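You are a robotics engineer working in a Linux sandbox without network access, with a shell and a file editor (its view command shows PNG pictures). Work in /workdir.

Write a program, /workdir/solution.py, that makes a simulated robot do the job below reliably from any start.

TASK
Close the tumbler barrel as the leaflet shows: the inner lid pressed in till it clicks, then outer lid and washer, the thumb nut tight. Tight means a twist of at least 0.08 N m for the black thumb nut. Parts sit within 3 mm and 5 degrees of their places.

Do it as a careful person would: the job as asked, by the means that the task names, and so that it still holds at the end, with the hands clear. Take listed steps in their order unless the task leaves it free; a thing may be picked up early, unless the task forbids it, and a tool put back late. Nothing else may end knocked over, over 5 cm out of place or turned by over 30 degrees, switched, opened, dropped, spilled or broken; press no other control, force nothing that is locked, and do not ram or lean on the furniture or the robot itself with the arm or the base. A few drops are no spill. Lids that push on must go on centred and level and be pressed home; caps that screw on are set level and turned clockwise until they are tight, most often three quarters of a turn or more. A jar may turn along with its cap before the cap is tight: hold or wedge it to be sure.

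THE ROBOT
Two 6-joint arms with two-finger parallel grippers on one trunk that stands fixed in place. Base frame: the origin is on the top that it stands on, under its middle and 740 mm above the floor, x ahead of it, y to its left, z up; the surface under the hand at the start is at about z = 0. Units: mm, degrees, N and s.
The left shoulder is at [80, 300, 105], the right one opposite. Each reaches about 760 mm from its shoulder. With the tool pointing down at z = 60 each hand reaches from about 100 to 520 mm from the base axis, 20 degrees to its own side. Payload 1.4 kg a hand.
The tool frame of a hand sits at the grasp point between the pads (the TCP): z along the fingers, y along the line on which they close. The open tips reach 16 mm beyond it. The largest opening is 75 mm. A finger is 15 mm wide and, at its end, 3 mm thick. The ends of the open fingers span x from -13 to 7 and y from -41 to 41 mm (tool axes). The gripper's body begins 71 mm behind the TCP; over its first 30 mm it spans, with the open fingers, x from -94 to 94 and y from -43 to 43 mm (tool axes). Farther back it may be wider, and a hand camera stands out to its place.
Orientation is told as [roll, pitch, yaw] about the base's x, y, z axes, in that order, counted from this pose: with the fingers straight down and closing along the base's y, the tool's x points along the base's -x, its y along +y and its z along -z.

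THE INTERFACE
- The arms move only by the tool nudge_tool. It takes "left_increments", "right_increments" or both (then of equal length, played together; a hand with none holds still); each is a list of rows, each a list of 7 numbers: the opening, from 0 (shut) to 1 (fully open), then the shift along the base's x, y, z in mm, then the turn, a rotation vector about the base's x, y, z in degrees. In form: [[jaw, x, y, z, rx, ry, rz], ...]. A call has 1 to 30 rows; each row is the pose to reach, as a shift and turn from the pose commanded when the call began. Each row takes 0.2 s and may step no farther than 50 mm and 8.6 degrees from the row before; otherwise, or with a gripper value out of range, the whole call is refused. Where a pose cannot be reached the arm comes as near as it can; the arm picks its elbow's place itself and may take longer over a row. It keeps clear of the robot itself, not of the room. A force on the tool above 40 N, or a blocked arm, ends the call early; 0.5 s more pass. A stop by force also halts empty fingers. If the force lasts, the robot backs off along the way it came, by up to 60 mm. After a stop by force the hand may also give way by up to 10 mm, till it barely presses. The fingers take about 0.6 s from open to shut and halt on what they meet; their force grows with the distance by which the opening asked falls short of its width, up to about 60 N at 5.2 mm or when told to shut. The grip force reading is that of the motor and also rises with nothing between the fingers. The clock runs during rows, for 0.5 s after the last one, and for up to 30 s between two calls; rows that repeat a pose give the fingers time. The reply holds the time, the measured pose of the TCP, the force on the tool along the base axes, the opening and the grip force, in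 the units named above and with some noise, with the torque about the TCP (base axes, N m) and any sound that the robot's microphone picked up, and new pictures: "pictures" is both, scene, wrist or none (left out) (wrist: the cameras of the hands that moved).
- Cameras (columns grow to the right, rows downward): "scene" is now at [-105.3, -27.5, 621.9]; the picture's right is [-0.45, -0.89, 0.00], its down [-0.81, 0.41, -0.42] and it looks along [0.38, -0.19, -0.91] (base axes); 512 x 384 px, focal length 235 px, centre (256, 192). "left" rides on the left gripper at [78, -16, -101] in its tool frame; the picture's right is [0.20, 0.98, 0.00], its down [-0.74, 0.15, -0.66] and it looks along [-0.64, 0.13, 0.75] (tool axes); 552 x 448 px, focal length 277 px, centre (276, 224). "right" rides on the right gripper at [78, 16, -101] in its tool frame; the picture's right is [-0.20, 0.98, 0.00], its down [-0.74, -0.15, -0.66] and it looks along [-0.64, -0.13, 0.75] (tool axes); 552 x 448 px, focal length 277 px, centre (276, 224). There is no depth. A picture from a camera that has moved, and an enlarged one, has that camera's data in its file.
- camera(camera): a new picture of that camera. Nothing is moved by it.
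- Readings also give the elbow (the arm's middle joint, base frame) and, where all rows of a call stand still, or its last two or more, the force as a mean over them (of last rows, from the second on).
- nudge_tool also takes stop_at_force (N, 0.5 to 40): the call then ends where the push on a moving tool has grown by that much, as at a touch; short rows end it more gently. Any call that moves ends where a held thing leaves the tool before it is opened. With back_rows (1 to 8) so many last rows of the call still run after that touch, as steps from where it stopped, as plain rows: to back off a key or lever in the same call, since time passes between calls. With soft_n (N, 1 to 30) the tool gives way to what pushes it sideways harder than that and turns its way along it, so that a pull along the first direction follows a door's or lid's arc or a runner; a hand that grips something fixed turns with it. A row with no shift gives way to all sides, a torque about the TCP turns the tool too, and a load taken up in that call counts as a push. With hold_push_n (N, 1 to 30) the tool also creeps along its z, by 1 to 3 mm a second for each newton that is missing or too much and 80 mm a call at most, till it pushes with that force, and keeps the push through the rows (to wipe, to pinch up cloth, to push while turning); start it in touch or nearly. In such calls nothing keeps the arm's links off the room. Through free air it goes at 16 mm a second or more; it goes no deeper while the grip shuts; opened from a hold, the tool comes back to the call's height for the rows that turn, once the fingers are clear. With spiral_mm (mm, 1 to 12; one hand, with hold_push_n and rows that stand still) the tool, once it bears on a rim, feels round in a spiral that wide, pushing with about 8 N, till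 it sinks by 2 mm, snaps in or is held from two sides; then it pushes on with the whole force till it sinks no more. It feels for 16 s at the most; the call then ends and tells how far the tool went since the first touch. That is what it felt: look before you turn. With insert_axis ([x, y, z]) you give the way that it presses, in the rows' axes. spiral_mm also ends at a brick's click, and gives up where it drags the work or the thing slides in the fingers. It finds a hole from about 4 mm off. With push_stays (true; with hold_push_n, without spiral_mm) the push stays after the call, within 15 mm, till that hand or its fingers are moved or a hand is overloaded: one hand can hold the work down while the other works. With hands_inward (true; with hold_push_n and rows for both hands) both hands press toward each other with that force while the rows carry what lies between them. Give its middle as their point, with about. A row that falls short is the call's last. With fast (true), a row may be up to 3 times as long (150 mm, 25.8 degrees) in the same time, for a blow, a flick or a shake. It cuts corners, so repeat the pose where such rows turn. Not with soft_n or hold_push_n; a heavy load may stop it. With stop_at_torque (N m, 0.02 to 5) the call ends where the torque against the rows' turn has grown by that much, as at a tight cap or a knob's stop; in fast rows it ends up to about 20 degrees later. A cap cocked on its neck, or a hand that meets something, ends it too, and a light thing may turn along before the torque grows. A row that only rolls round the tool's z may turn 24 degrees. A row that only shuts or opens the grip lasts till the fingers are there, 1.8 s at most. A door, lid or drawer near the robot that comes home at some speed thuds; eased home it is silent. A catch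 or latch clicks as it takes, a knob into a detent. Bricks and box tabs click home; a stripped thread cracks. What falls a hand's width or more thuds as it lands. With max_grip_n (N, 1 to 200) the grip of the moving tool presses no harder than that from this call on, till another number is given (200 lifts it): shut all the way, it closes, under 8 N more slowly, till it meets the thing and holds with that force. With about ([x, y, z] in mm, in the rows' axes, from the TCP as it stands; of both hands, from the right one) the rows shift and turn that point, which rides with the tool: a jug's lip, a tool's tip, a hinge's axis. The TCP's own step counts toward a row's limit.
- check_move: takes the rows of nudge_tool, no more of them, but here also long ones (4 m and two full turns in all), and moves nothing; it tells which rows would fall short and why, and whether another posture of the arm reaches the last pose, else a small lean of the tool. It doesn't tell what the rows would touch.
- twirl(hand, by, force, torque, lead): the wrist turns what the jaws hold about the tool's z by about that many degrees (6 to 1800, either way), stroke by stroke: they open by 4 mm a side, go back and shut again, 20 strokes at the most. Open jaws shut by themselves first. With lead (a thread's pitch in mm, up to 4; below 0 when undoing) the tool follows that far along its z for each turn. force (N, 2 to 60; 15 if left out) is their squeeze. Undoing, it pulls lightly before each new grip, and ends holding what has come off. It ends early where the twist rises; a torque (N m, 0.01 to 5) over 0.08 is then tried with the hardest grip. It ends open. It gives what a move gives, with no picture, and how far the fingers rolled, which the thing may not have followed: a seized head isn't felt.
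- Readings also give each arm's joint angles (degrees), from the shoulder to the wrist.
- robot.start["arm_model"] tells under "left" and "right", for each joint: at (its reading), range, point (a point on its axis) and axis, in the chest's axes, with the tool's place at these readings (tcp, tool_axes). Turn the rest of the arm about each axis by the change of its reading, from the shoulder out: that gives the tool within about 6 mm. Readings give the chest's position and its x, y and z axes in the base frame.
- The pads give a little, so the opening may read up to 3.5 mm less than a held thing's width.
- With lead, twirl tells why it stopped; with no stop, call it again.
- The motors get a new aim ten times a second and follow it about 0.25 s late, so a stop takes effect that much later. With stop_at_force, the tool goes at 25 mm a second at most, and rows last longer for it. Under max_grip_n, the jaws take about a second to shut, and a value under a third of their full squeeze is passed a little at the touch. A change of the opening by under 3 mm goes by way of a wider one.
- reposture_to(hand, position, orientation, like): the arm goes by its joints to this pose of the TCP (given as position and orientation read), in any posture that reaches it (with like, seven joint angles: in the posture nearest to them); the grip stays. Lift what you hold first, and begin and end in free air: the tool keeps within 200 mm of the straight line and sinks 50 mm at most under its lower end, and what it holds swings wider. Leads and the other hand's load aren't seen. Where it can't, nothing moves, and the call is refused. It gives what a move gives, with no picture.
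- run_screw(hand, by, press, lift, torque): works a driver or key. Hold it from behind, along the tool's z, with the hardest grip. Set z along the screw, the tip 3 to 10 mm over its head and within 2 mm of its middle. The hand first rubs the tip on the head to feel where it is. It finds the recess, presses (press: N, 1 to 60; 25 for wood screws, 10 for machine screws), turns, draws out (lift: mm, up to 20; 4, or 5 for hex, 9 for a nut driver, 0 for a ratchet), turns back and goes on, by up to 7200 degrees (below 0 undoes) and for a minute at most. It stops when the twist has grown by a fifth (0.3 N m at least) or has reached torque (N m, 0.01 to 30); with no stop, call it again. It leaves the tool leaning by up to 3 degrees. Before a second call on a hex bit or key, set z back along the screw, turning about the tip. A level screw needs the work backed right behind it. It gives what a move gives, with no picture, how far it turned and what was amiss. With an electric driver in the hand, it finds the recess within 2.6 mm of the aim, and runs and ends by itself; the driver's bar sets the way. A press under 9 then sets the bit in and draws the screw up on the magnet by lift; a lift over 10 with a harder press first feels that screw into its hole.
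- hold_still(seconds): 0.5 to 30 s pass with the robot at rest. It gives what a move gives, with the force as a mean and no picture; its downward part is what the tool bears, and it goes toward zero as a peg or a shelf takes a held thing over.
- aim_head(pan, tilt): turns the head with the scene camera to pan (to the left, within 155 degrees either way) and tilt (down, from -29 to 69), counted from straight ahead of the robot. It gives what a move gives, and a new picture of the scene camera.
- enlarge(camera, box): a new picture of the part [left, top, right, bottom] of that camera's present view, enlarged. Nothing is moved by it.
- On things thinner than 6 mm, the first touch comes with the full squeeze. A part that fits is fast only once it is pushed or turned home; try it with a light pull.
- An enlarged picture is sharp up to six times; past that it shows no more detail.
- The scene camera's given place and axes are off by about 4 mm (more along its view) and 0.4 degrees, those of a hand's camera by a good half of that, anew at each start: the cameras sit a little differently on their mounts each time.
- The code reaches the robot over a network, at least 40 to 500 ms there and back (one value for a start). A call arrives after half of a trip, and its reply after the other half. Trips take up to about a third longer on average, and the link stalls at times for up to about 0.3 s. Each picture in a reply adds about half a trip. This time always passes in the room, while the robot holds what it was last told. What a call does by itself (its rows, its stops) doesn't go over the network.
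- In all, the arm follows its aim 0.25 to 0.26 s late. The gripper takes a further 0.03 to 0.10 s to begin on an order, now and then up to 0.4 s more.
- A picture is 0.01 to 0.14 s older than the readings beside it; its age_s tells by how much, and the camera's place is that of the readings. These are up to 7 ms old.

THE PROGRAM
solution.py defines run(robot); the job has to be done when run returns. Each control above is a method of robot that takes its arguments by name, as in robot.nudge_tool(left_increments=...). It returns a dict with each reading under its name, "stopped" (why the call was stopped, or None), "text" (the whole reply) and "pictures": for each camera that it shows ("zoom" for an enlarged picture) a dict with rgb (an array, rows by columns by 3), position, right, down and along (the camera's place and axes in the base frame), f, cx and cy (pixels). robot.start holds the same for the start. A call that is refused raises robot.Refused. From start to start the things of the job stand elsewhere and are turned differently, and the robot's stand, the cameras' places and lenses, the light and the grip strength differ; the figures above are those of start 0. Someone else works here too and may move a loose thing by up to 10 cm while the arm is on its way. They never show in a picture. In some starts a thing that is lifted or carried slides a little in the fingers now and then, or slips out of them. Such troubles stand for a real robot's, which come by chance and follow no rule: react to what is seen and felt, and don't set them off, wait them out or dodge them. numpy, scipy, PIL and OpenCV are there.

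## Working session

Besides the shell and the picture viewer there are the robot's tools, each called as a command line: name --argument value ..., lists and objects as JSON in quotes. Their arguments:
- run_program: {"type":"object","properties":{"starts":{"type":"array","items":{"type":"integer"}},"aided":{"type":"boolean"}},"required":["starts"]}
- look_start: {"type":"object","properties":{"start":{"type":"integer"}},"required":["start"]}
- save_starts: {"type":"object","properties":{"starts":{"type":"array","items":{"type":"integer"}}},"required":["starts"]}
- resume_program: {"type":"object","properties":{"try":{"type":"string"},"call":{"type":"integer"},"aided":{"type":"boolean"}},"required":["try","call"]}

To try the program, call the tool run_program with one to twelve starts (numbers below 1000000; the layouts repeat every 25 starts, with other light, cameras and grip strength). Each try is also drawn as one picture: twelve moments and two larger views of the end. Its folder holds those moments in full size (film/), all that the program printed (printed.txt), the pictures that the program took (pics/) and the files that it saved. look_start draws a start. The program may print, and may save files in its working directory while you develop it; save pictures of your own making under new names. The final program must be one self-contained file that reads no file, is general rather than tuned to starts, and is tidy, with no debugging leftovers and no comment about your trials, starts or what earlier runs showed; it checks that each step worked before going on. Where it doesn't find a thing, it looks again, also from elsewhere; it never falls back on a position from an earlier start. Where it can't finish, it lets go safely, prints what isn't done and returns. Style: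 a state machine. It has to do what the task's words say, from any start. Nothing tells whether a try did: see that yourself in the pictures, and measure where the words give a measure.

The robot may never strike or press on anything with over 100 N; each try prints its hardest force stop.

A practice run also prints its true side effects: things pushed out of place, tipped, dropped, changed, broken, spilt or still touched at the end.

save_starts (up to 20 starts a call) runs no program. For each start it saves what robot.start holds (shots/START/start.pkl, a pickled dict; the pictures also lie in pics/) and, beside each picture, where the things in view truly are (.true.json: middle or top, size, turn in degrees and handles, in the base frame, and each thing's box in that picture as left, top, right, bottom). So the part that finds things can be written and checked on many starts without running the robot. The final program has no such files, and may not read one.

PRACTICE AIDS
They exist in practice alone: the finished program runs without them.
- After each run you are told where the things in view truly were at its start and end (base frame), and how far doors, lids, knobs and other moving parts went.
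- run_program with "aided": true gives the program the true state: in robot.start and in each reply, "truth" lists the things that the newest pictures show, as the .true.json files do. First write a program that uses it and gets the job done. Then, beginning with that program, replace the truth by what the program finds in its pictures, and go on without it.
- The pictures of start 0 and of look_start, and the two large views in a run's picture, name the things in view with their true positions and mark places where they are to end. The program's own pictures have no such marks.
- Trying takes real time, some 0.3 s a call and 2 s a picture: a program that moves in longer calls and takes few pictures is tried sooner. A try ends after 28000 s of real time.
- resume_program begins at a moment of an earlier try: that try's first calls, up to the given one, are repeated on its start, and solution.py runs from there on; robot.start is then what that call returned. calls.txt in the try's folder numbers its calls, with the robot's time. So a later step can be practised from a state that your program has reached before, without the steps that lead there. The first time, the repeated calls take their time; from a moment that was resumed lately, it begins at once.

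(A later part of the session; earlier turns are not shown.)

```bash
cd /workdir && ls && wc -l src/*.py && cat src/a_head.py src/b_vision.py src/c_shapes.py
```

```text
calib.py
dev.py
devtools.py
exp.py
mk.sh
mont.py
pics
runs
shots
show.py
show2.py
solution.py
src
start0
t1.py
t10.py
t11.py
t12.py
t13.py
t14.py
t14b.py
t15.py
t2.py
t3.py
t4.py
t5.py
t6.py
t7.py
t8.py
t9.py
unw.py
v
vc.py
vl.py
   47 src/a_head.py
  302 src/b_vision.py
   22 src/c_shapes.py
   67 src/d_kin.py
  106 src/e_scene.py
  111 src/f_room.py
  245 src/g_arm.py
  243 src/h_hand.py
   61 src/i_job.py
 1204 total
from collections import namedtuple

import cv2
import numpy as np
from scipy.optimize import least_squares
from scipy.spatial.transform import Rotation

UP = np.array([0.0, 0.0, 1.0])
DOWN = np.diag([-1.0, 1.0, -1.0])       # tool axes with the fingers straight down


def unit(v):
    v = np.asarray(v, float)
    return v / max(np.linalg.norm(v), 1e-12)


def norm(v):
    return float(np.linalg.norm(v))


def turn(vector):
    """Rotation matrix of a rotation vector in degrees."""
    return Rotation.from_rotvec(np.radians(vector)).as_matrix()


def turn_vector(matrix):
    return np.degrees(Rotation.from_matrix(matrix).as_rotvec())


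def angle(a, b):
    return float(np.degrees(np.arctan2(norm(np.cross(a, b)), np.dot(a, b))))


def swing(a, b):
    """The shortest rotation that takes direction a to direction b."""
    return turn(unit(np.cross(a, b)) * angle(a, b))


def across(axis):
    """Two unit vectors at right angles to the axis and to each other."""
    u = unit(np.cross([0.0, 1.0, 0.0] if abs(axis[1]) < 0.9 else [1.0, 0.0, 0.0], axis))
    return u, np.cross(axis, u)


def wrap(degrees):
    return (degrees + 180.0) % 360.0 - 180.0


# ---------------------------------------------------------------- pictures

GREY = np.full(3, 1 / 3, np.float32)


class View:
    """A picture with its camera."""

    def __init__(self, picture):
        self.rgb = np.asarray(picture["rgb"])[:, :, :3].astype(np.float32)
        self.pos = np.array(picture["position"], float)
        axes = np.array([picture["right"], picture["down"], picture["along"]], float)
        self.axes = Rotation.from_matrix(axes).as_matrix()
        self.f = float(picture["f"])
        self.centre = np.array([picture["cx"], picture["cy"]], float) - 0.5
        self.size = np.array(self.rgb.shape[1::-1])
        self.blocked = np.zeros(self.rgb.shape[:2], np.uint8)
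        self.cache = {}

    def project(self, points):
        local = (np.asarray(points, float) - self.pos) @ self.axes.T
        return local[..., :2] / np.maximum(local[..., 2:], 1.0) * self.f + self.centre

    def depth(self, point):
        return float((np.asarray(point) - self.pos) @ self.axes[2])

    def scale(self, point):
        """Pixels per mm at a point."""
        return self.f / max(self.depth(point), 1.0)

    def ray(self, pixels):
        xy = (np.asarray(pixels, float) - self.centre) / self.f
        return np.concatenate([xy, np.ones_like(xy[..., :1])], -1) @ self.axes

    def on_level(self, pixels, z):
        ray = self.ray(pixels)
        return self.pos + ray * (z - self.pos[2]) / np.minimum(ray[..., 2:], -1e-3)

    def box(self, point, radius):
        """The part of the picture that holds a ball, or None if it is out of view."""
        pixels = self.project(np.asarray(point) + radius * np.vstack([self.axes, -self.axes]))
        middle = (pixels.min(0) + pixels.max(0)) / 2
        if self.depth(point) < 20 or (middle < 0).any() or (middle > self.size).any():
            return None
        half = self.size * np.clip((np.ptp(pixels, axis=0) / self.size).max(), 1 / 6, 1) / 2
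        middle = np.clip(middle, half, self.size - half)
        return [int(round(x)) for x in (*(middle - half), *(middle + half))]

    def shows(self, pixels, margin=2):
        index = np.clip(np.rint(pixels), 0, self.size - 1).astype(int)
        inside = ((pixels >= margin) & (pixels <= self.size - 1 - margin)).all(-1)
        return inside & (self.blocked[index[..., 1], index[..., 0]] == 0)

    def block(self, corners=(), balls=()):
        """Marks a convex body, given by its corners, and balls (x, y, z, radius) as not to be looked at."""
        if len(corners):
            cv2.fillConvexPoly(self.blocked, cv2.convexHull(np.rint(self.project(corners)).astype(np.int32)), 1)
        for ball in balls:
            if self.depth(ball[:3]) > ball[3]:
                centre = tuple(int(round(c)) for c in np.clip(self.project(ball[:3]), -1e5, 1e5))
                cv2.circle(self.blocked, centre, int(ball[3] * self.scale(ball[:3])), 1, -1)

    def blurred(self, sigma):
        sigma = round(sigma, 1)
        if sigma not in self.cache:
            self.cache[sigma] = cv2.GaussianBlur(self.rgb, (0, 0), sigma)
        return self.cache[sigma]

    def sample(self, pixels, sigma=0.7):
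        flat = np.asarray(pixels, np.float32).reshape(-1, 2)
        padded = np.zeros(((len(flat) // 1024 + 1) * 1024, 2), np.float32)
        padded[:len(flat)] = flat
        out = cv2.remap(self.blurred(sigma), padded.reshape(-1, 1024, 2), None, cv2.INTER_LINEAR,
                        borderMode=cv2.BORDER_REPLICATE)
        return out.reshape(-1, 3)[:len(flat)].reshape(np.shape(pixels)[:-1] + (3,))


def step_strength(kind, inside, outside):
    """How well the colour step across an edge agrees with the kind of edge, relative to the light."""
    step = outside - inside
    light = (outside + inside) @ GREY / 2 + 25.0
    if kind == "any":
        return np.sqrt(step ** 2 @ GREY) / light
    if kind in ("dark", "bright"):
        return step @ GREY / light * (1 if kind == "dark" else -1)
    red = (step[..., 0] - step[..., 1]) / light
    if kind == "red":
        return -red + 0.15 * np.abs(step @ GREY) / light
    if kind == "to red":
        return 0.7 * red - 0.4 * step[..., 1] / light
    warm = (step[..., 0] - step[..., 2]) / light
    return warm * (0.5 if kind == "to orange" else -0.5)


class Shape:
    """A round part. Rings are (radius, height, arc, kind of edge, weight); the arc is 'near', 'far' or
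    'all' as seen by the camera. Sides are (radius, bottom, top, kind, weight); solids hide what is behind.
    The bulk is a stack of cylinders (radius, top). The face is (colour, inner radius, outer radius, height)."""

    def __init__(self, name, bulk, rings, face=None, sides=(), solids=(), grip=None):
        self.name, self.bulk, self.height = name, bulk, bulk[-1][1]
        (self.radius, self.shoulder), self.grip = bulk[0], grip
        self.rings, self.face, self.sides, self.solids = list(rings), face, list(sides), list(solids)

    def outline(self, eye, density=1.0):
        """Edge points seen from `eye` (part's frame): points, points a bit outside, kinds, weights, edges."""
        bearing, distance = np.arctan2(eye[1], eye[0]), max(np.hypot(eye[0], eye[1]), 1e-6)
        points, tangents, outward, kinds, weights, edges = [], [], [], [], [], []

        def add(p, t, o, kind, weight, edge):
            points.append(p), tangents.append(t), outward.append(o)
            kinds.extend([kind] * len(p)), weights.extend([weight] * len(p)), edges.extend([edge] * len(p))

        for edge, (r, z, arc, kind, weight) in enumerate(self.rings):
            count = max(int(density * (28 + 110 * r / self.radius)), 8)
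            a = (np.arange(count) + 0.5) * 2 * np.pi / count
            facing = np.cos(a) - r / distance
            a = bearing + a[{"all": a >= 0, "near": facing > 0.06, "far": facing < -0.03}[arc]]
            radial = np.stack([np.cos(a), np.sin(a), 0 * a], 1)
            add(radial * r + UP * z, np.cross(UP, radial), radial, kind, weight, edge)
        for edge, (r, z0, z1, kind, weight) in enumerate(self.sides, len(self.rings)):
            if distance > 1.15 * r:
                z = np.linspace(z0, z1, max(int(density * 14), 3))
                for a in bearing + np.arccos(r / distance) * np.array([1, -1]):
                    radial = np.tile([np.cos(a), np.sin(a), 0.0], (len(z), 1))
                    add(radial * r + np.outer(z, UP), np.tile(UP, (len(z), 1)), radial, kind, weight, edge)
        points = np.concatenate(points)
        seen = np.ones(len(points), bool)
        ray = eye - points
        for r, z0, z1 in self.solids:
            rise = np.where(np.abs(ray[:, 2]) < 1e-6, 1e-6, ray[:, 2])
            enter, leave = np.sort([(z0 + 0.3 - points[:, 2]) / rise, (z1 - 0.3 - points[:, 2]) / rise], 0)
            nearest = -(points[:, :2] * ray[:, :2]).sum(1) / np.maximum((ray[:, :2] ** 2).sum(1), 1e-9)
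            t = np.clip(nearest, np.maximum(enter, 0), np.maximum(leave, 0))
            seen &= (leave <= 0) | (np.linalg.norm(points[:, :2] + ray[:, :2] * t[:, None], axis=1) > r - 0.3)
        return (points[seen], np.concatenate(tangents)[seen], np.concatenate(outward)[seen],
                np.array(kinds)[seen], np.array(weights)[seen], np.array(edges)[seen])


class Sighting:
    """Where a round part is: the middle of its foot, its axis, and how well the picture bears that out."""

    def __init__(self, foot, axis=UP, support=0.0, seen=1.0):
        self.foot, self.axis = np.array(foot, float), unit(axis)
        self.support, self.seen = support, seen

    def at(self, height):
        return self.foot + self.axis * height

    def moved(self, axes, origin):
        return Sighting(axes @ self.foot + origin, axes @ self.axis, self.support, self.seen)

    def within(self, axes, origin):
        return self.moved(axes.T, -axes.T @ origin)


def edge_points(view, shape, pose, density=1.0):
    """The part's edges in the picture: points, pixels, outward normals, kinds, weights, edge numbers."""
    basis = np.array([*across(pose.axis), pose.axis])
    local, tangent, outward, kinds, weights, edges = shape.outline(basis @ (view.pos - pose.foot), density)
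    points = pose.foot + local @ basis
    pixels = view.project(points)
    along = view.project(points + 0.1 * tangent @ basis) - pixels
    normals = along[:, ::-1] * [1, -1] / np.maximum(np.linalg.norm(along, axis=1, keepdims=True), 1e-9)
    normals *= np.sign((normals * (view.project(points + 0.1 * outward @ basis) - pixels)).sum(1))[:, None]
    return points, pixels, normals, kinds, weights, edges


def find_edges(view, pixels, normals, kinds, reach):
    """Along each normal the best edge within `reach` pixels: its offset and its strength."""
    sigma = max(0.8, reach / 9.0)
    pace = max(0.5, reach / 16.0)
    gap = max(int(round(1.1 * sigma / pace)), 1)
    count = int(np.ceil(reach / pace)) + gap + 1
    offsets = np.arange(-count, count + 1) * pace
    line = pixels[:, None] + offsets[None, :, None] * normals[:, None]
    side = normals[:, None, ::-1] * [1.5, -1.5]
    colours = sum(view.sample(line + k * side, sigma) for k in (-1, 0, 1)) / 3
    strength = np.zeros((len(pixels), len(offsets) - 2 * gap))
    for kind in set(kinds):
        rows = kinds == kind
        strength[rows] = step_strength(kind, colours[rows, :-2 * gap], colours[rows, 2 * gap:])
    offsets = offsets[gap + 1:-gap - 1]
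    left, middle, right = strength[:, :-2], strength[:, 1:-1], strength[:, 2:]
    merit = np.where((middle >= left) & (middle >= right) & (middle > 0), middle, 0.0)
    best = (merit * np.exp(-(offsets / reach) ** 2)).argmax(1)
    rows = np.arange(len(pixels))
    a, b, c = left[rows, best], middle[rows, best], right[rows, best]
    shift = np.clip(0.5 * (a - c) / np.minimum(a - 2 * b + c, -1e-9), -0.5, 0.5)
    return offsets[best] + shift * pace, merit[rows, best]


def fit_shape(view, shape, pose, reach=4.0, tilt_doubt=10.0, height_doubt=30.0):
    """Draws the part's edges onto those of the picture, from `reach` mm off down to a pixel."""
    start, px = pose, view.scale(pose.foot)
    fine = max(2.0, 0.45 * px)
    steps = list(np.geomspace(max(reach * px, fine), fine, 7)) + [fine, fine]
    support = seen = 0.0
    for span in steps:
        points, pixels, normals, kinds, weights, _ = edge_points(view, shape, pose)
        shown = view.shows(pixels, 3)
        if shown.sum() < 15:
            return Sighting(pose.foot, pose.axis, 0.0, 0.0)
        seen = weights[shown].sum() / weights.sum()
        points, pixels, normals, kinds, weights = (x[shown] for x in (points, pixels, normals, kinds, weights))
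        offset, strength = find_edges(view, pixels, normals, kinds, span)
        u, v = across(pose.axis)
        pivot = points.mean(0)
        moves = [np.tile(e, (len(points), 1)) for e in np.eye(3)]
        moves += [np.cross(np.radians(e), points - pivot) for e in (u, v)]
        jacobian = np.stack([((view.project(points + 0.01 * m) - pixels) * normals).sum(1) * 100 for m in moves], 1)
        lean = np.degrees(np.cross(pose.axis, start.axis))
        prior = np.zeros((3, 5))
        prior[0, :3], prior[1, 3], prior[2, 4] = start.axis / height_doubt, 1 / tilt_doubt, 1 / tilt_doubt
        wanted = np.array([(start.foot - pose.foot) @ start.axis / height_doubt,
                           lean @ u / tilt_doubt, lean @ v / tilt_doubt])
        trust = weights * np.clip(strength / 0.12, 0, 1) / (0.5 * span) ** 2
        change = np.zeros(5)
        for width in (0.7, 0.4, 0.25, 0.2):
            w = trust / (1 + ((offset - jacobian @ change) / (width * span)) ** 2) ** 2
            change = np.linalg.solve((jacobian.T * w) @ jacobian + prior.T @ prior + 1e-4 * np.eye(5),
                                     (jacobian.T * w) @ offset + prior.T @ wanted)
        rotation = turn(change[3] * u + change[4] * v)
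        pose = Sighting(pivot + rotation @ (pose.foot - pivot) + change[:3], rotation @ pose.axis)
        close = np.exp(-((offset - jacobian @ change) / (0.45 * fine)) ** 2)
        support = float((weights * close * np.clip(strength / 0.06, 0, 1)).sum() / weights.sum())
    return Sighting(pose.foot, pose.axis, support, seen)


def likely_places(view, shape, pose, spread, pace, count=3, rises=(0.0,)):
    """Slides the part's outline over its own level, `spread` mm each way; gives the best places."""
    points, pixels, normals, kinds, weights, _ = edge_points(view, shape, pose, 0.45)
    sigma = max(0.8, 0.5 * pace * view.scale(pose.foot))
    u, v = across(pose.axis)
    grid = np.arange(-spread, spread + 0.01, pace)
    sight = unit(view.pos - pose.foot)
    shifts = (grid[:, None, None] * u + grid[None, :, None] * v).reshape(-1, 3)
    shifts = np.concatenate([shifts + sight * rise for rise in rises])
    pixels = view.project(points[None] + shifts[:, None])
    inside, outside, before, after = (view.sample(pixels + 1.2 * sigma * way, sigma) for way in
                                      (-normals, normals, normals[:, ::-1] * [1, -1], normals[:, ::-1] * [-1, 1]))
    strength = -step_strength("any", before, after)
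    for kind in set(kinds):
        rows = kinds == kind
        strength[:, rows] += step_strength(kind, inside[:, rows], outside[:, rows])
    shown = view.shows(pixels) * weights
    score = (np.tanh(np.maximum(strength, -0.03) / 0.12) * shown).sum(1) / (0.7 * shown.sum(1) + 0.3 * weights.sum())
    places = []
    for _ in range(count):
        best = score.argmax()
        places.append(Sighting(pose.foot + shifts[best], pose.axis, float(score[best])))
        apart = np.cross(shifts - shifts[best], sight)
        score[np.linalg.norm(apart, axis=1) < 2.5 * pace] = -9
    return places



def circle(pose, radius, height, count=24):
    u, v = across(pose.axis)
    a = np.arange(count)[:, None] * 2 * np.pi / count
    return pose.at(height) + radius * (np.cos(a) * u + np.sin(a) * v)


def right_colour(view, shape, pose):
    """Whether the part's face has the colour that it should have."""
    if shape.face is None:
        return True
    colour, inner, outer, height = shape.face
    pixels = view.project(np.concatenate([circle(pose, r, height) for r in np.linspace(inner, outer, 3)]))
    pixels = pixels[view.shows(pixels)]
    if len(pixels) < 6:
        return True
    red, green, blue = face = np.median(view.sample(pixels), 0)
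    around = np.percentile(view.sample(view.project(circle(pose, shape.radius + 6, 0))).mean(-1), 70)
    tint = (face.max() - face.min()) / (face.mean() + 25)
    if colour == "black":
        return face.mean() < 0.75 * around and tint < 0.25
    if colour == "steel":
        return tint < 0.25
    return (red + green) / 2 - blue > 0.12 * face.mean() or face.min() > 235


def locate(view, shape, guess, spread, tilt_doubt=10.0, height_doubt=30.0, rises=(0.0,)):
    """The part within `spread` mm of the guess. A part that may lean is also tried at steep angles."""
    pace = min(max(spread / 14, 0.8), 0.12 * shape.radius + 1)
    places = likely_places(view, shape, guess, spread, pace, 3, rises) if spread > 1 else [guess]
    found = []
    for place in places:
        for _ in range(1 + (spread > 1)):
            place = fit_shape(view, shape, place, max(1.5 * pace, 0.1 * shape.radius), tilt_doubt, height_doubt)
            if place.support > 0.75 and right_colour(view, shape, place):
                return place
            found.append(place)
    if tilt_doubt > 15:
        for lean in (0.3, 0.8):
            for axis in circle(Sighting([0, 0, 0], guess.axis), lean, 1, 6):
                start = Sighting(places[0].at(shape.shoulder / 2) - unit(axis) * shape.shoulder / 2, axis)
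                start = likely_places(view, shape, start, 0.4 * shape.radius, pace, 1)[0]
                found.append(fit_shape(view, shape, start, 1.5 * pace + 1, tilt_doubt, height_doubt))
    found = [pose for pose in found if right_colour(view, shape, pose)]
    return max(found, key=lambda pose: pose.support * min(2 * pose.seen, 1), default=Sighting(guess.foot, guess.axis))

# How a part is taken: its width there, the height of the fingertips, of the approach above that, and the squeeze.
Grip = namedtuple("Grip", "width tips rise force")
BARREL = Shape("barrel", [(42, 80)],
               rings=[(42, 78.9, "far", "dark", 1), (42, 2.1, "near", "dark", 0.4),
                      (42.2, 25.5, "near", "orange", 1), (42.2, 49.5, "near", "to orange", 1),
                      (32, 68, "far", "dark", 0.5), (37, 78.4, "far", "dark", 0.3)],
               sides=[(42, 54, 78, "dark", 1)])
INNER = Shape("inner lid", [(36.5, 6), (9, 17), (3, 44)],
              rings=[(33, 6, "all", "to red", 1), (36.3, 4.8, "far", "red", 0.7), (36.2, 0.6, "near", "red", 0.4),
                     (9, 6, "near", "dark", 0.6), (9, 16.8, "near", "bright", 0.6)],
              face=("steel", 14, 29, 6), solids=[(9, 6, 17), (3.7, 17, 44)], grip=Grip(18, 7.5, 55, 40))
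OUTER = Shape("outer lid", [(45.5, 8.5), (14, 19)],
              rings=[(45.3, 8.4, "far", "any", 1), (45.3, 8.4, "near", "bright", 1), (13.7, 19, "far", "any", 0.4),
                     (13.6, 19, "near", "bright", 0.5), (3.6, 18.8, "all", "dark", 0.7)],
              face=("steel", 22, 41, 8.4), grip=Grip(28, 10, 40, 40))
WASHER = Shape("washer", [(10, 2)],
               rings=[(9.5, 1.8, "far", "any", 1), (9.7, 1.2, "near", "any", 1), (3.35, 1.3, "all", "any", 1)],
               face=("brass", 5, 8, 2), grip=Grip(19.5, -2.5, 35, 25))
NUT = Shape("thumb nut", [(14, 14)],
            rings=[(13.6, 13.5, "far", "dark", 1), (13.4, 4.5, "near", "dark", 1), (3.15, 14, "all", "dark", 1)],
            face=("black", 5, 11, 14), sides=[(13.6, 5, 13, "dark", 0.5)], grip=Grip(27.5, 4.5, 40, 40))
```

```bash
cd /workdir && cat src/d_kin.py src/e_scene.py src/f_room.py
```

```text
# ---------------------------------------------------------------- arm geometry

ARM_AXIS = {"left": np.array([60.0, 300.0, 0.0]), "right": np.array([60.0, -300.0, 0.0])}
SHOULDER = np.array([20.0, 0.0, 105.0])
UPPER_ARM, FOREARM, FOREARM_BEND, WRIST_LINK = 264.0, 252.25, 103.76, 74.0
WRIST_TO_TCP = np.array([44.0, 0.0, 166.3])
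# Joints: bearing of the arm's plane, shoulder, elbow, wrist pitch, sideways lean, roll.
JOINT_LOW = np.array([-140.0, -60.0, 8.0, -85.0, -85.0, -116.0])
JOINT_HIGH = np.array([140.0, 112.0, 170.0, 87.0, 85.0, 116.0])


def spin(axis, degrees):
    """Rotation matrices about base axis 0, 1 or 2."""
    a = np.radians(np.asarray(degrees, float))
    i, j = (axis + 1) % 3, (axis + 2) % 3
    m = np.zeros(a.shape + (3, 3))
    m[..., axis, axis] = 1
    m[..., i, i] = m[..., j, j] = np.cos(a)
    m[..., j, i], m[..., i, j] = np.sin(a), -np.sin(a)
    return m


def forward(side, joints):
    """Tool axes, TCP, and the shoulder, elbow and wrist points, for one or many sets of joints."""
    q = np.moveaxis(np.asarray(joints, float), -1, 0)
    plane = spin(2, q[0])
    shoulder = ARM_AXIS[side] + plane @ SHOULDER
    elbow = shoulder + (plane @ spin(1, q[1]))[..., 2] * UPPER_ARM
    wrist = elbow + (plane @ spin(1, q[1] + q[2] - FOREARM_BEND))[..., 0] * FOREARM
    link = plane @ spin(1, q[1] + q[2] + q[3] - 180)
    axes = link @ spin(0, q[4]) @ spin(2, q[5]) @ DOWN
    return axes, wrist - link[..., 2] * WRIST_LINK + axes @ WRIST_TO_TCP, (shoulder, elbow, wrist)


def inverse(side, axes, tcp):
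    """Joints for one or many tool poses; NaN where the arm is too short."""
    centre = tcp - axes @ WRIST_TO_TCP - ARM_AXIS[side]
    bearing = np.degrees(np.arctan2(centre[..., 1], centre[..., 0]))
    m = spin(2, -bearing) @ axes @ DOWN
    pitch = np.arctan2(m[..., 0, 2], m[..., 2, 2])
    lean = -np.degrees(np.arcsin(np.clip(m[..., 1, 2], -1, 1)))
    roll = np.degrees(np.arctan2(m[..., 1, 0], m[..., 1, 1]))
    out = np.hypot(centre[..., 0], centre[..., 1]) + WRIST_LINK * np.sin(pitch) - SHOULDER[0]
    up = centre[..., 2] + WRIST_LINK * np.cos(pitch) - SHOULDER[2]
    span = np.hypot(out, up)
    with np.errstate(invalid="ignore", divide="ignore"):
        shoulder = np.arctan2(out, up) - np.arccos((UPPER_ARM ** 2 + span ** 2 - FOREARM ** 2) / (2 * UPPER_ARM * span))
    rise = np.degrees(np.arctan2(up - UPPER_ARM * np.cos(shoulder), out - UPPER_ARM * np.sin(shoulder)))
    shoulder, arm = np.degrees(shoulder), FOREARM_BEND - rise
    return np.stack([bearing, shoulder, arm - shoulder, np.degrees(pitch) + 180 - arm, lean, roll], -1)


def joint_room(joints):
    """Degrees to the nearest joint limit; negative beyond it or out of reach."""
    return np.nan_to_num(np.minimum(joints - JOINT_LOW, JOINT_HIGH - joints).min(-1), nan=-99.0)


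def hand_balls(side, opening):
    """Balls (x, y, z, radius) in the tool frame that cover the hand and its camera."""
    y, eye = opening / 2, 16 if side == "right" else -16
    finger = [(0, y + 2, 11, 5), (-2, y + 6, -6, 10), (-6, y + 12, -28, 16), (-10, y + 17, -52, 22),
              (-45, y + 17, -62, 22), (-70, y + 17, -66, 20), (-20, 25, -85, 25), (-68, 25, -85, 26)]
    body = [(-44, 0, -120, 36), (-44, 0, -165, 45), (-44, 0, -205, 45), (-80, 0, -110, 20),
            (15, eye / 2, -125, 12), (45, eye, -115, 12), (82, eye, -104, 21)]
    return np.array(finger + [(x, -y, z, r) for x, y, z, r in finger] + body, float)


# ---------------------------------------------------------------- finding things with the head camera

# Brightness of the leaflet's printed face in cells of 15 mm, from the top left.
LEAFLET_PRINT = np.array([[float(cell) for cell in row] for row in """
    9887668878777766799999999999 9887777788877777789999999999 8899973689987768998766999868
    8999975899987779998777999878 8853369999889998767899999999 8610017997568997545799987999
    8500006984337997555899987999 8500016983336996444798877888 8511227984346987334787776778
    8610127984447987334887766777 7875578898678888756877766677 6688852799976888887767667788
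    7888876898741478889986568888 8886799997553557889854445788 8887789897344447888644344588
    8876678886011117888543034588 8854568886111127888543234588 7843358886111127888644444688
    7853358888310148888864446888 6766677777766677777877677777""".split()], np.float32)
WORK_AREA = np.array([[-90.0, -590.0], [710.0, 410.0]])
BOARD_HALF, BOARD_TOP = np.array([115.0, 100.0]), 9.0
RIB_PLACE, RIB_TOP = np.array([50.0, 55.0]), 17.0      # the washer lies ready on a rib across the board


def grid(*ranges):
    return np.stack(np.meshgrid(*ranges, indexing="ij"), -1).reshape(-1, len(ranges))


def laid_out(points, places):
    """Points of a thing's own frame in the base frame, for each of its places (x, y, yaw)."""
    return np.einsum("nij,kj->nki", spin(2, places[:, 2]), points) + (places * [1, 1, 0])[:, None]


def best_place(score, places, pace):
    """The place (x, y, yaw) that scores best among those given, refined by ever smaller steps."""
    scores = np.concatenate([score(chunk, True) for chunk in np.array_split(places, len(places) // 3000 + 1)])
    found = []
    for place in places[np.argsort(-scores)[:6]]:
        for size in (1, 0.6, 0.35, 0.2, 0.1, 0.05):
            near = place + grid(*[np.linspace(-1, 1, 5)] * 3) * pace * size
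            fine = score(near, False)
            place = near[fine.argmax()]
        found.append((float(fine.max()), tuple(place)))
    merit, place = max(found)
    return np.array(place), merit


def find_leaflet(view):
    """The leaflet's place (x, y, yaw), or None."""
    def score(places, coarse):
        cell = 30.0 if coarse else 15.0
        wanted = cv2.resize(LEAFLET_PRINT, None, fx=15 / cell, fy=15 / cell, interpolation=cv2.INTER_AREA).ravel()
        up, sideways = grid(np.arange(300 - cell / 2, 0, -cell), np.arange(-210 + cell / 2, 210, cell)).T
        pixels = view.project(laid_out(np.stack([sideways, 0.5 * up - 96.5, 0.866 * up], 1), places))
        shown = view.shows(pixels)
        count = np.maximum(shown.sum(1, keepdims=True), 1)
        a, b = view.sample(pixels, view.f * cell / 1900).mean(-1) * shown, wanted * shown
        a, b = ((x - x.sum(1, keepdims=True) / count) * shown for x in (a, b))
        return (a * b).sum(1) / np.sqrt((a * a).sum(1) * (b * b).sum(1) + 1e3) * np.sqrt(shown.mean(1))

    places = grid(np.arange(100, 700, 25.0), np.arange(-500, 500, 25.0), np.arange(-180, 180, 10.0))
    facing = (spin(2, places[:, 2])[:, :2, 1] * (places[:, :2] - view.pos[:2])).sum(1) > -100
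    place, merit = best_place(score, places[facing], np.array([20.0, 20.0, 8.0]))
    return place if merit > 0.6 else None


def stitch(whole, tiles):
    """One sharp picture out of enlarged tiles, with the whole picture filling in around them."""
    gain = tiles[0]["f"] / whole["f"]
    rgb = cv2.resize(np.asarray(whole["rgb"], np.float32), None, fx=gain, fy=gain, interpolation=cv2.INTER_LINEAR)
    for tile in tiles:
        sharp = np.asarray(tile["rgb"], np.float32)
        left, top = (max(int(round(whole[c] * gain - tile[c])), 0) for c in ("cx", "cy"))
        region = rgb[top:top + sharp.shape[0], left:left + sharp.shape[1]]
        sharp = sharp[:region.shape[0], :region.shape[1]]
        region[:] = sharp * np.median((region + 1) / (cv2.GaussianBlur(sharp, (0, 0), gain / 2) + 1), (0, 1))
    return View(dict(whole, rgb=rgb, f=tiles[0]["f"], cx=whole["cx"] * gain, cy=whole["cy"] * gain))


def find_board(view):
    """The wooden board's place (x, y, yaw), or None."""
    along = np.linspace(-0.85, 0.85, 7)
    outward = np.repeat([[1, 0], [-1, 0], [0, 1], [0, -1]], len(along), 0)
    edge = (outward + np.abs(outward[:, ::-1]) * np.tile(along, 4)[:, None]) * BOARD_HALF

    def warmth(places, offset):
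        points = np.column_stack([edge + outward * offset, np.full(len(edge), BOARD_TOP - 2)])
        pixels = view.project(laid_out(points, places))
        colour = view.sample(pixels, max(0.4 * abs(offset), 1.0))
        return np.where(view.shows(pixels), (colour[..., 0] - colour[..., 2]) / (colour.mean(-1) + 25), np.nan)

    def score(places, coarse):
        steps = [warmth(places, -offset) - warmth(places, offset) for offset in ((16,) if coarse else (2.5, 6, 12))]
        return np.nan_to_num(np.clip(np.array(steps) / 0.3, -1, 1), nan=0.2).mean((0, 2))

    places = grid(*(np.arange(low + 60, high - 60, 16.0) for low, high in WORK_AREA.T), np.arange(0, 180, 10.0))
    place, merit = best_place(score, places, np.array([12.0, 12.0, 6.0]))
    return place if merit > 0.4 else None


def candidates(view, shape):
    """Sightings of what may be the part, anywhere in the work area, the likeliest first."""
    places = []
    for x, y in grid(*(np.arange(low + 40, high, 80.0) for low, high in WORK_AREA.T)):
        pixels = view.project(grid(*[np.arange(-44, 45, 4.0)] * 2, [0]) + [x, y, 4])
        colours = view.sample(pixels[view.shows(pixels)], 1.5)
        if len(colours) > 20 and np.ptp(colours, axis=0).max() > 0.3 * np.median(colours):
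            places += likely_places(view, shape, Sighting([x, y, 4]), 40, 0.08 * shape.radius + 1.4, 3)
    found = []
    for place in sorted(places, key=lambda p: -p.support)[:12]:
        if all(norm((place.foot - other.foot)[:2]) > 0.7 * shape.radius for other in found):
            found.append(locate(view, shape, place, 0, 0.3 if shape is BARREL else 10 if found else 20, 8))
    return sorted(found, key=lambda pose: -pose.support * min(1.5 * pose.seen, 1))

# ---------------------------------------------------------------- what stands in the way

POLE = (np.array([0.0, 0.0, 0.0]), np.array([-130.0, 0.0, 620.0]), 30.0)


def to_segment(points, a, b):
    along = np.clip(((points - a) * (b - a)).sum(-1) / ((b - a) ** 2).sum(-1), 0, 1)
    return np.linalg.norm(points - a - along[..., None] * (b - a), axis=-1)


def to_box(points, middle, half):
    over = np.abs(points - middle) - half
    return np.linalg.norm(np.maximum(over, 0), axis=-1) + np.minimum(over.max(-1), 0)


def to_post(points, foot, radius, top):
    """Distance to an upright cylinder."""
    out, up = np.hypot(points[..., 0] - foot[0], points[..., 1] - foot[1]) - radius, points[..., 2] - top
    return np.hypot(np.maximum(out, 0), np.maximum(up, 0)) + np.minimum(np.maximum(out, up), 0)


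def own_frame(points, place):
    """Points in the frame of a thing at (x, y, yaw)."""
    return (points - place * [1, 1, 0]) @ spin(2, place[2])


class Stay:
    """What is known beforehand about a part for as long as it lies still: its place and lean, and their doubts."""

    def __init__(self, shape, pose, doubt, level):
        self.values = np.r_[pose.at(shape.shoulder), 0, 0]
        self.doubts = np.array([doubt, doubt, 0.4, 0.15, 0.15] if level else [doubt, doubt, 8, 30, 30])


class Room:
    """The things on the table, as far as they are known."""

    def __init__(self):
        self.leaflet = self.board = None
        self.parts, self.stays = {}, {}

    def put(self, shape, pose, doubt=50.0):
        """Notes a new resting place of a part."""
        past = float(self.past_board(pose.foot))
        flat = past < -0.6 * shape.radius - 6 or past > shape.radius + 6
        level = flat and angle(pose.axis, UP) < 5 and abs(pose.foot[2] - self.ground(pose.foot)) < 4
        if level:
            pose = Sighting([*pose.foot[:2], self.ground(pose.foot)], UP, pose.support)
        self.parts[shape], self.stays[shape] = pose, Stay(shape, pose, doubt, level)

    def block_fixtures(self, view):
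        """Hides the leaflet, the pole and the arms' feet in a picture."""
        if self.leaflet is not None:
            corners = [(x, y, z) for x in (-214, 214) for y, z in ((-98, 2), (55, 270), (98, 2))]
            view.block(laid_out(np.array(corners, float), self.leaflet[None])[0])
        view.block(balls=[(*(POLE[1] * t), 44 if t == 0 else 20) for t in np.linspace(0, 0.8, 40)])
        for axis in ARM_AXIS.values():
            view.block(axis + grid([-36, 36], [-98, 98], [4]), [(*axis[:2], z, 45) for z in (30, 70, 110)])

    def to_leaflet(self, points):
        if self.leaflet is None:
            return np.full(points.shape[:-1], 1e3)
        x, y, z = np.moveaxis(own_frame(points, self.leaflet), -1, 0)
        section = np.max([0.5 * z - 0.866 * (y + 96.5), 0.988 * (y - 98) + 0.155 * z, z - 266], 0)
        return np.where(section > 0, np.hypot(section, np.maximum(np.abs(x) - 210, 0)),
                        np.maximum(section, np.abs(x) - 210))

    def past_board(self, points):
        """How far points lie outside the board's outline; negative inside."""
        if self.board is None:
            return np.full(np.shape(points)[:-1], 1e3)
        return to_box(own_frame(np.asarray(points), self.board)[..., :2], 0, BOARD_HALF)

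    def ground(self, points):
        return np.where(self.past_board(points) < 0, BOARD_TOP, 0.0)

    def rested(self, shape, pose, eye):
        """Moves a sighting along the line of sight till the part rests on what is under it."""
        sight = pose.at(shape.shoulder) - eye
        for _ in range(2):
            under = np.concatenate([circle(pose, shape.radius * part, 0) for part in (0.3, 0.6, 0.9)])
            gap = np.sort(under[:, 2] - self.ground(under))[1]
            if shape is WASHER and self.on_rib(pose):
                gap = pose.foot[2] - RIB_TOP
            pose = Sighting(pose.foot - sight * gap / sight[2], pose.axis, pose.support, pose.seen)
        return pose

    def on_rib(self, pose):
        return self.board is not None and norm(np.abs(own_frame(pose.foot, self.board)[:2]) - RIB_PLACE) < 20

    def to_ground(self, points):
        over_board = np.hypot(np.maximum(self.past_board(points), 0), np.maximum(points[..., 2] - BOARD_TOP, 0))
        return np.minimum(points[..., 2], over_board)

    def to_fixtures(self, points):
        distance = np.minimum(self.to_leaflet(points), to_segment(points, *POLE[:2]) - POLE[2])
        distance = np.minimum(distance, to_post(points, POLE[0], 48, 20))
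        for axis in ARM_AXIS.values():
            distance = np.minimum(distance, to_post(points, axis, 45, 140))
            distance = np.minimum(distance, to_box(points, axis, [38, 100, 8]))
        return distance

    def to_things(self, points, ignore=()):
        distance = self.to_fixtures(points)
        for shape, part in self.parts.items():
            if shape not in ignore:
                for radius, top in shape.bulk:
                    rise = radius * np.hypot(*part.axis[:2])
                    distance = np.minimum(distance, to_post(points, part.at(top), radius, part.at(top)[2] + rise))
        return distance
```

```bash
cd /workdir && cat src/g_arm.py
```

```text
# ---------------------------------------------------------------- moving an arm

FULL_OPENING = 75.0
LINK_BALLS = 10
TIP = 15.0                              # the fingertips lie this far beyond the TCP
PARKED = {"left": np.array([0.0, -25, 85, 85, 0, -50]), "right": np.array([0.0, -25, 85, 85, 0, 50])}
STIFFNESS = np.array([80.0, 80.0, 80.0, 40.0, 40.0, 15.0])      # of the joints, N m per radian
# What may be amiss in the readings: six joint offsets, the wrist's sag, and a shift.
ERROR_SIZES = np.array([0.7, 1.3, 1.3, 3.5, 1.5, 3.0, 0.8, 7.0, 7.0, 4.0])
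USUAL_ERRORS = np.array([0, 0, 0, 0, 0, 0, -1.8, 0, 0, 0])


class Trouble(Exception):
    """A step did not work out."""


class Arm:
    """Moves one arm by where its tool truly is: the readings are corrected by what its camera has seen."""

    def __init__(self, robot, side, room):
        self.robot, self.side, self.room = robot, side, room
        self.reading = robot.start
        self.first_joints = self.joints
        self.opening = FULL_OPENING
        self.errors = USUAL_ERRORS.copy()
        self.margin = 40.0
        self.load = None
        self.strain = np.zeros(6)

    # -- readings and their errors

    def read(self, name):
        return np.array(self.reading[f"{self.side}_{name}"], float)

    @property
    def read_pose(self):
        return Rotation.from_euler("xyz", self.read("orientation"), degrees=True).as_matrix() @ DOWN, self.read("position")

    @property
    def joints(self):
        return inverse(self.side, *self.read_pose)

    def bent(self, joints, errors):
        true = joints + errors[:6]
        true[..., 3] += errors[6] * np.radians(joints[..., 1:4].sum(-1) - 180)
        return true

    def shift(self, errors):
        """The readings are about right where the arm began."""
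        return (errors[7:10] + forward(self.side, self.first_joints)[1]
                - forward(self.side, self.bent(self.first_joints, errors))[1])

    def pose(self, joints=None, errors=None):
        """The true tool axes and TCP."""
        errors = self.errors if errors is None else errors
        axes, tcp, _ = forward(self.side, self.bent(self.joints if joints is None else joints, errors))
        return axes, tcp + self.shift(errors)

    def joints_for(self, axes, tcp):
        true = inverse(self.side, axes, tcp - self.shift(self.errors))
        joints = true
        for _ in range(3):
            joints = joints + true - self.bent(joints, self.errors)
        return joints

    # -- keeping clear

    def balls(self, joints, opening=None):
        """Middles and radii of balls that cover the links (the first LINK_BALLS of them), the hand and its load."""
        axes, tcp = self.pose(joints)
        shoulder, elbow, wrist = (p[..., None, :] for p in forward(self.side, joints)[2])
        hand = hand_balls(self.side, opening or max(self.opening, float(self.read("grip_width"))))
        if self.load is not None:
            shape, held = self.load
            hand = np.vstack([hand, np.column_stack([circle(held, shape.radius - 5, 5, 8), np.full(8, 7.0)])])
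        t = np.linspace(0, 1, LINK_BALLS // 2)[:, None]
        middles = [shoulder + (elbow - shoulder) * t, elbow + (wrist - elbow) * t,
                   tcp[..., None, :] + np.einsum("...ij,kj->...ki", axes, hand[:, :3])]
        return np.concatenate(middles, -2), np.r_[35, 35, 35, 45, 55, 55, 50, 45, 42, 42, hand[:, 3]]

    def clearance(self, joints, ignore=(), opening=None, ground=True):
        """The least gap between the arm with its load and anything else, for one or many sets of joints."""
        points, radii = self.balls(np.nan_to_num(joints), opening)
        own = to_segment(points[..., LINK_BALLS:, :], points[..., :1, :], points[..., 4:5, :]) - 25 - radii[LINK_BALLS:]
        points, radii = points[..., 3:, :], radii[3:]
        distance = self.room.to_things(points, (*ignore, self.load and self.load[0]))
        other = ARM_AXIS["left" if self.side == "right" else "right"]
        distance = np.minimum(distance, to_box(points, other + [70, 0, 300], [220, 60, 300]))
        if ground:
            distance = np.minimum(distance, self.room.to_ground(points))
        return np.minimum(own.min(-1), (distance - radii).min(-1))

    def plan(self, goal, ignore=()):
        """Joints to pass on a short way to the goal that keeps clear of everything."""
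        start = self.joints
        need = min(0.6 * self.margin, self.clearance(np.array([start, goal]), ignore).min() - 3)
        t = np.linspace(0, 1, 10)[:, None]

        def rate(vias, t=t):
            ends = np.concatenate([np.tile(start, (len(vias), 1, 1)), vias, np.tile(goal, (len(vias), 1, 1))], 1)
            way = (ends[:, :-1, None] * (1 - t) + ends[:, 1:, None] * t).reshape(len(vias), -1, 6)
            gap = self.clearance(way, ignore)
            steps = np.linalg.norm(np.diff(way, axis=1) * [5, 5, 4, 3, 3, 1.5], axis=-1)
            lack = np.maximum(self.margin - gap, 0) + 8 * np.maximum(need + 2 - gap, 0)
            return (steps * (1 + 0.3 * (lack[:, 1:] + lack[:, :-1]))).sum(1), gap.min(1)

        best = np.array([start + (goal - start) * k / 3 for k in (1, 2)])
        cost, gap = (x[0] for x in rate(best[None], np.linspace(0, 1, 20)[:, None]))
        if gap > min(self.margin, need + 1 + 0.3 * self.margin * (need >= 0.6 * self.margin)):
            return [goal]
        chance = np.random.default_rng(0)
        lifted = np.array([np.r_[end[0], PARKED[self.side][1:5], end[5]] for end in (start, goal)])
        for spread in (0, 20, 12, 25, 8, 5, 12, 3, 2):
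            if spread:
                vias = best + chance.normal(0, spread, (90, 2, 6)) * [1, 0.7, 0.7, 0.7, 0.5, 1.5]
            else:
                vias = np.array([start, goal]) + (lifted - [start, goal]) * chance.random((90, 2, 1))
            vias = np.clip(vias, JOINT_LOW + 1, JOINT_HIGH - 1)
            costs = rate(vias)[0]
            if costs.min() < cost:
                best, cost = vias[costs.argmin()], costs.min()
        if rate(best[None], np.linspace(0, 1, 30)[:, None])[1][0] < need:
            raise Trouble(f"the {self.side} arm has no free way")
        return [*best, goal]

    # -- moving

    def play(self, rows, **options):
        """Runs rows of (shift, turn) and gives the reason for a stop, if any."""
        jaw = min(max(self.opening / FULL_OPENING, 0.0), 1.0)
        rows = [[jaw, *map(float, row)] for row in rows]
        self.reading = self.robot.nudge_tool(**{self.side + "_increments": rows}, **options)
        return self.reading["stopped"]

    def poses_between(self, start, goal, pace):
        """Read poses on the straight way by the joints, a row apart; the last one is repeated."""
        for count in range(1, 200):
            axes, tcp, _ = forward(self.side, np.linspace(start, goal, count + 1))
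            turns = turn_vector(axes[1:] @ axes[:-1].transpose(0, 2, 1))
            if np.linalg.norm(np.diff(tcp, axis=0), axis=1).max() <= pace and np.linalg.norm(turns, axis=1).max() <= 7.5:
                break
        return [*zip(axes[1:], tcp[1:]), (axes[-1], tcp[-1])]

    def follow(self, poses, **options):
        """Through read poses, one a row."""
        from_axes, origin = self.read_pose
        for first in range(0, len(poses), 30):
            part = poses[first:first + 30]
            stopped = self.play([np.r_[tcp - origin, turn_vector(axes @ from_axes.T)] for axes, tcp in part], **options)
            if stopped:
                return stopped
            from_axes, origin = part[-1]
        return None

    def travel(self, goal, ignore=()):
        """To the goal, round whatever is in the way."""
        corners = [self.joints, *self.plan(goal, ignore)]
        stopped = self.follow([pose for a, b in zip(corners, corners[1:]) for pose in self.poses_between(a, b, 35)])
        if stopped:
            raise Trouble(f"the {self.side} arm was stopped on its way: {stopped}")
        if norm(self.pose()[1] - self.pose(goal)[1]) > 25:
            raise Trouble(f"the {self.side} arm fell short")

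    def set_opening(self, opening, **options):
        self.opening = opening
        return self.play([np.zeros(6)], **options)

    def park(self):
        if np.abs(self.joints - PARKED[self.side]).max() > 4:
            if self.load is None:
                self.set_opening(4.0)
            self.travel(PARKED[self.side])

    def step_to(self, axes, tcp):
        """The shift and turn of the readings that take the tool to a true pose."""
        joints = self.joints_for(axes, tcp)
        if joint_room(joints) < -3:
            raise Trouble(f"the {self.side} arm does not reach that far")
        (now_axes, now), (then_axes, then, _) = self.read_pose, forward(self.side, joints)
        return np.r_[then - now, turn_vector(then_axes @ now_axes.T)]

    def nudge(self, step, pace=12.0, **options):
        """Changes the command by a short step, in a straight line."""
        count = int(max(norm(step[:3]) / pace, norm(step[3:]) / 5)) + 1
        return self.play([step * min(k / count, 1) for k in range(1, min(count + 2, 31))], **options)

    def move(self, axes, tcp, tolerance=1.5, pace=12.0):
        """In a straight line to a true pose, correcting for friction till it is met."""
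        for attempt in range(8):
            step = self.step_to(axes, tcp)
            if attempt and norm(step[:3]) < tolerance and norm(step[3:]) < max(tolerance, 0.6):
                return
            if attempt > 2 and norm(step[:3]) > 4 + tolerance:
                break
            stopped = self.nudge(step * (0.75 if attempt else 1), pace)
            if stopped:
                raise Trouble(f"the {self.side} arm was stopped: {stopped}")
        if norm(self.pose()[1] - tcp) > 3 + tolerance:
            raise Trouble(f"the {self.side} arm was held up")

    def lower(self, axes, tcp, up, stride=2.5):
        """Step by step down the line through `tcp` along `up`, till there or till the tool bears on something.
        Gives the height that is left. What the command has run ahead is kept as strain."""
        for count in range(40):
            before = self.pose()[1]
            height = (before - tcp) @ up
            if height < 0.3:
                break
            down = min(stride, height + 0.2)
            step = 0.7 * self.step_to(axes, tcp + up * height)
            step[:3] += self.step_to(self.pose()[0], before - up * down)[:3]
            if self.strain.any():
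                step = self.step_to(self.pose()[0], before - up * stride)
            read = self.read_pose[1]
            stopped = self.nudge(step)
            if stopped:
                raise Trouble(f"the {self.side} arm was stopped: {stopped}")
            if (before - self.pose()[1]) @ up > 0.4 * down:
                self.strain[:] = 0
                continue
            self.strain[:3] += step[:3] - (self.read_pose[1] - read)
            if norm(self.strain[:3]) > (3.5 if count > 2 else 6):
                break
        return float((self.pose()[1] - tcp) @ up)

    def lead_for(self, force):
        """How far the command must lie beyond the soft arm's tool for it to push with this force."""
        joints = self.joints
        axes, tcp, _ = forward(self.side, joints)
        levers = (self.pose(joints + 0.01 * np.eye(6))[1] - self.pose(joints)[1]) / np.radians(0.01) / 1000
        lead_axes, lead, _ = forward(self.side, joints + np.degrees(levers @ force / STIFFNESS))
        return np.r_[lead - tcp, turn_vector(lead_axes @ axes.T)]

    def push(self, force, **options):
        """Adds a push to what the tool bears on."""
        step = self.lead_for(force)
        self.strain += step
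        return self.nudge(step, 6.0, **options)

    def ease(self):
        """Takes all push away."""
        if self.strain.any():
            self.nudge(-self.strain, 8.0)
            self.strain[:] = 0
```

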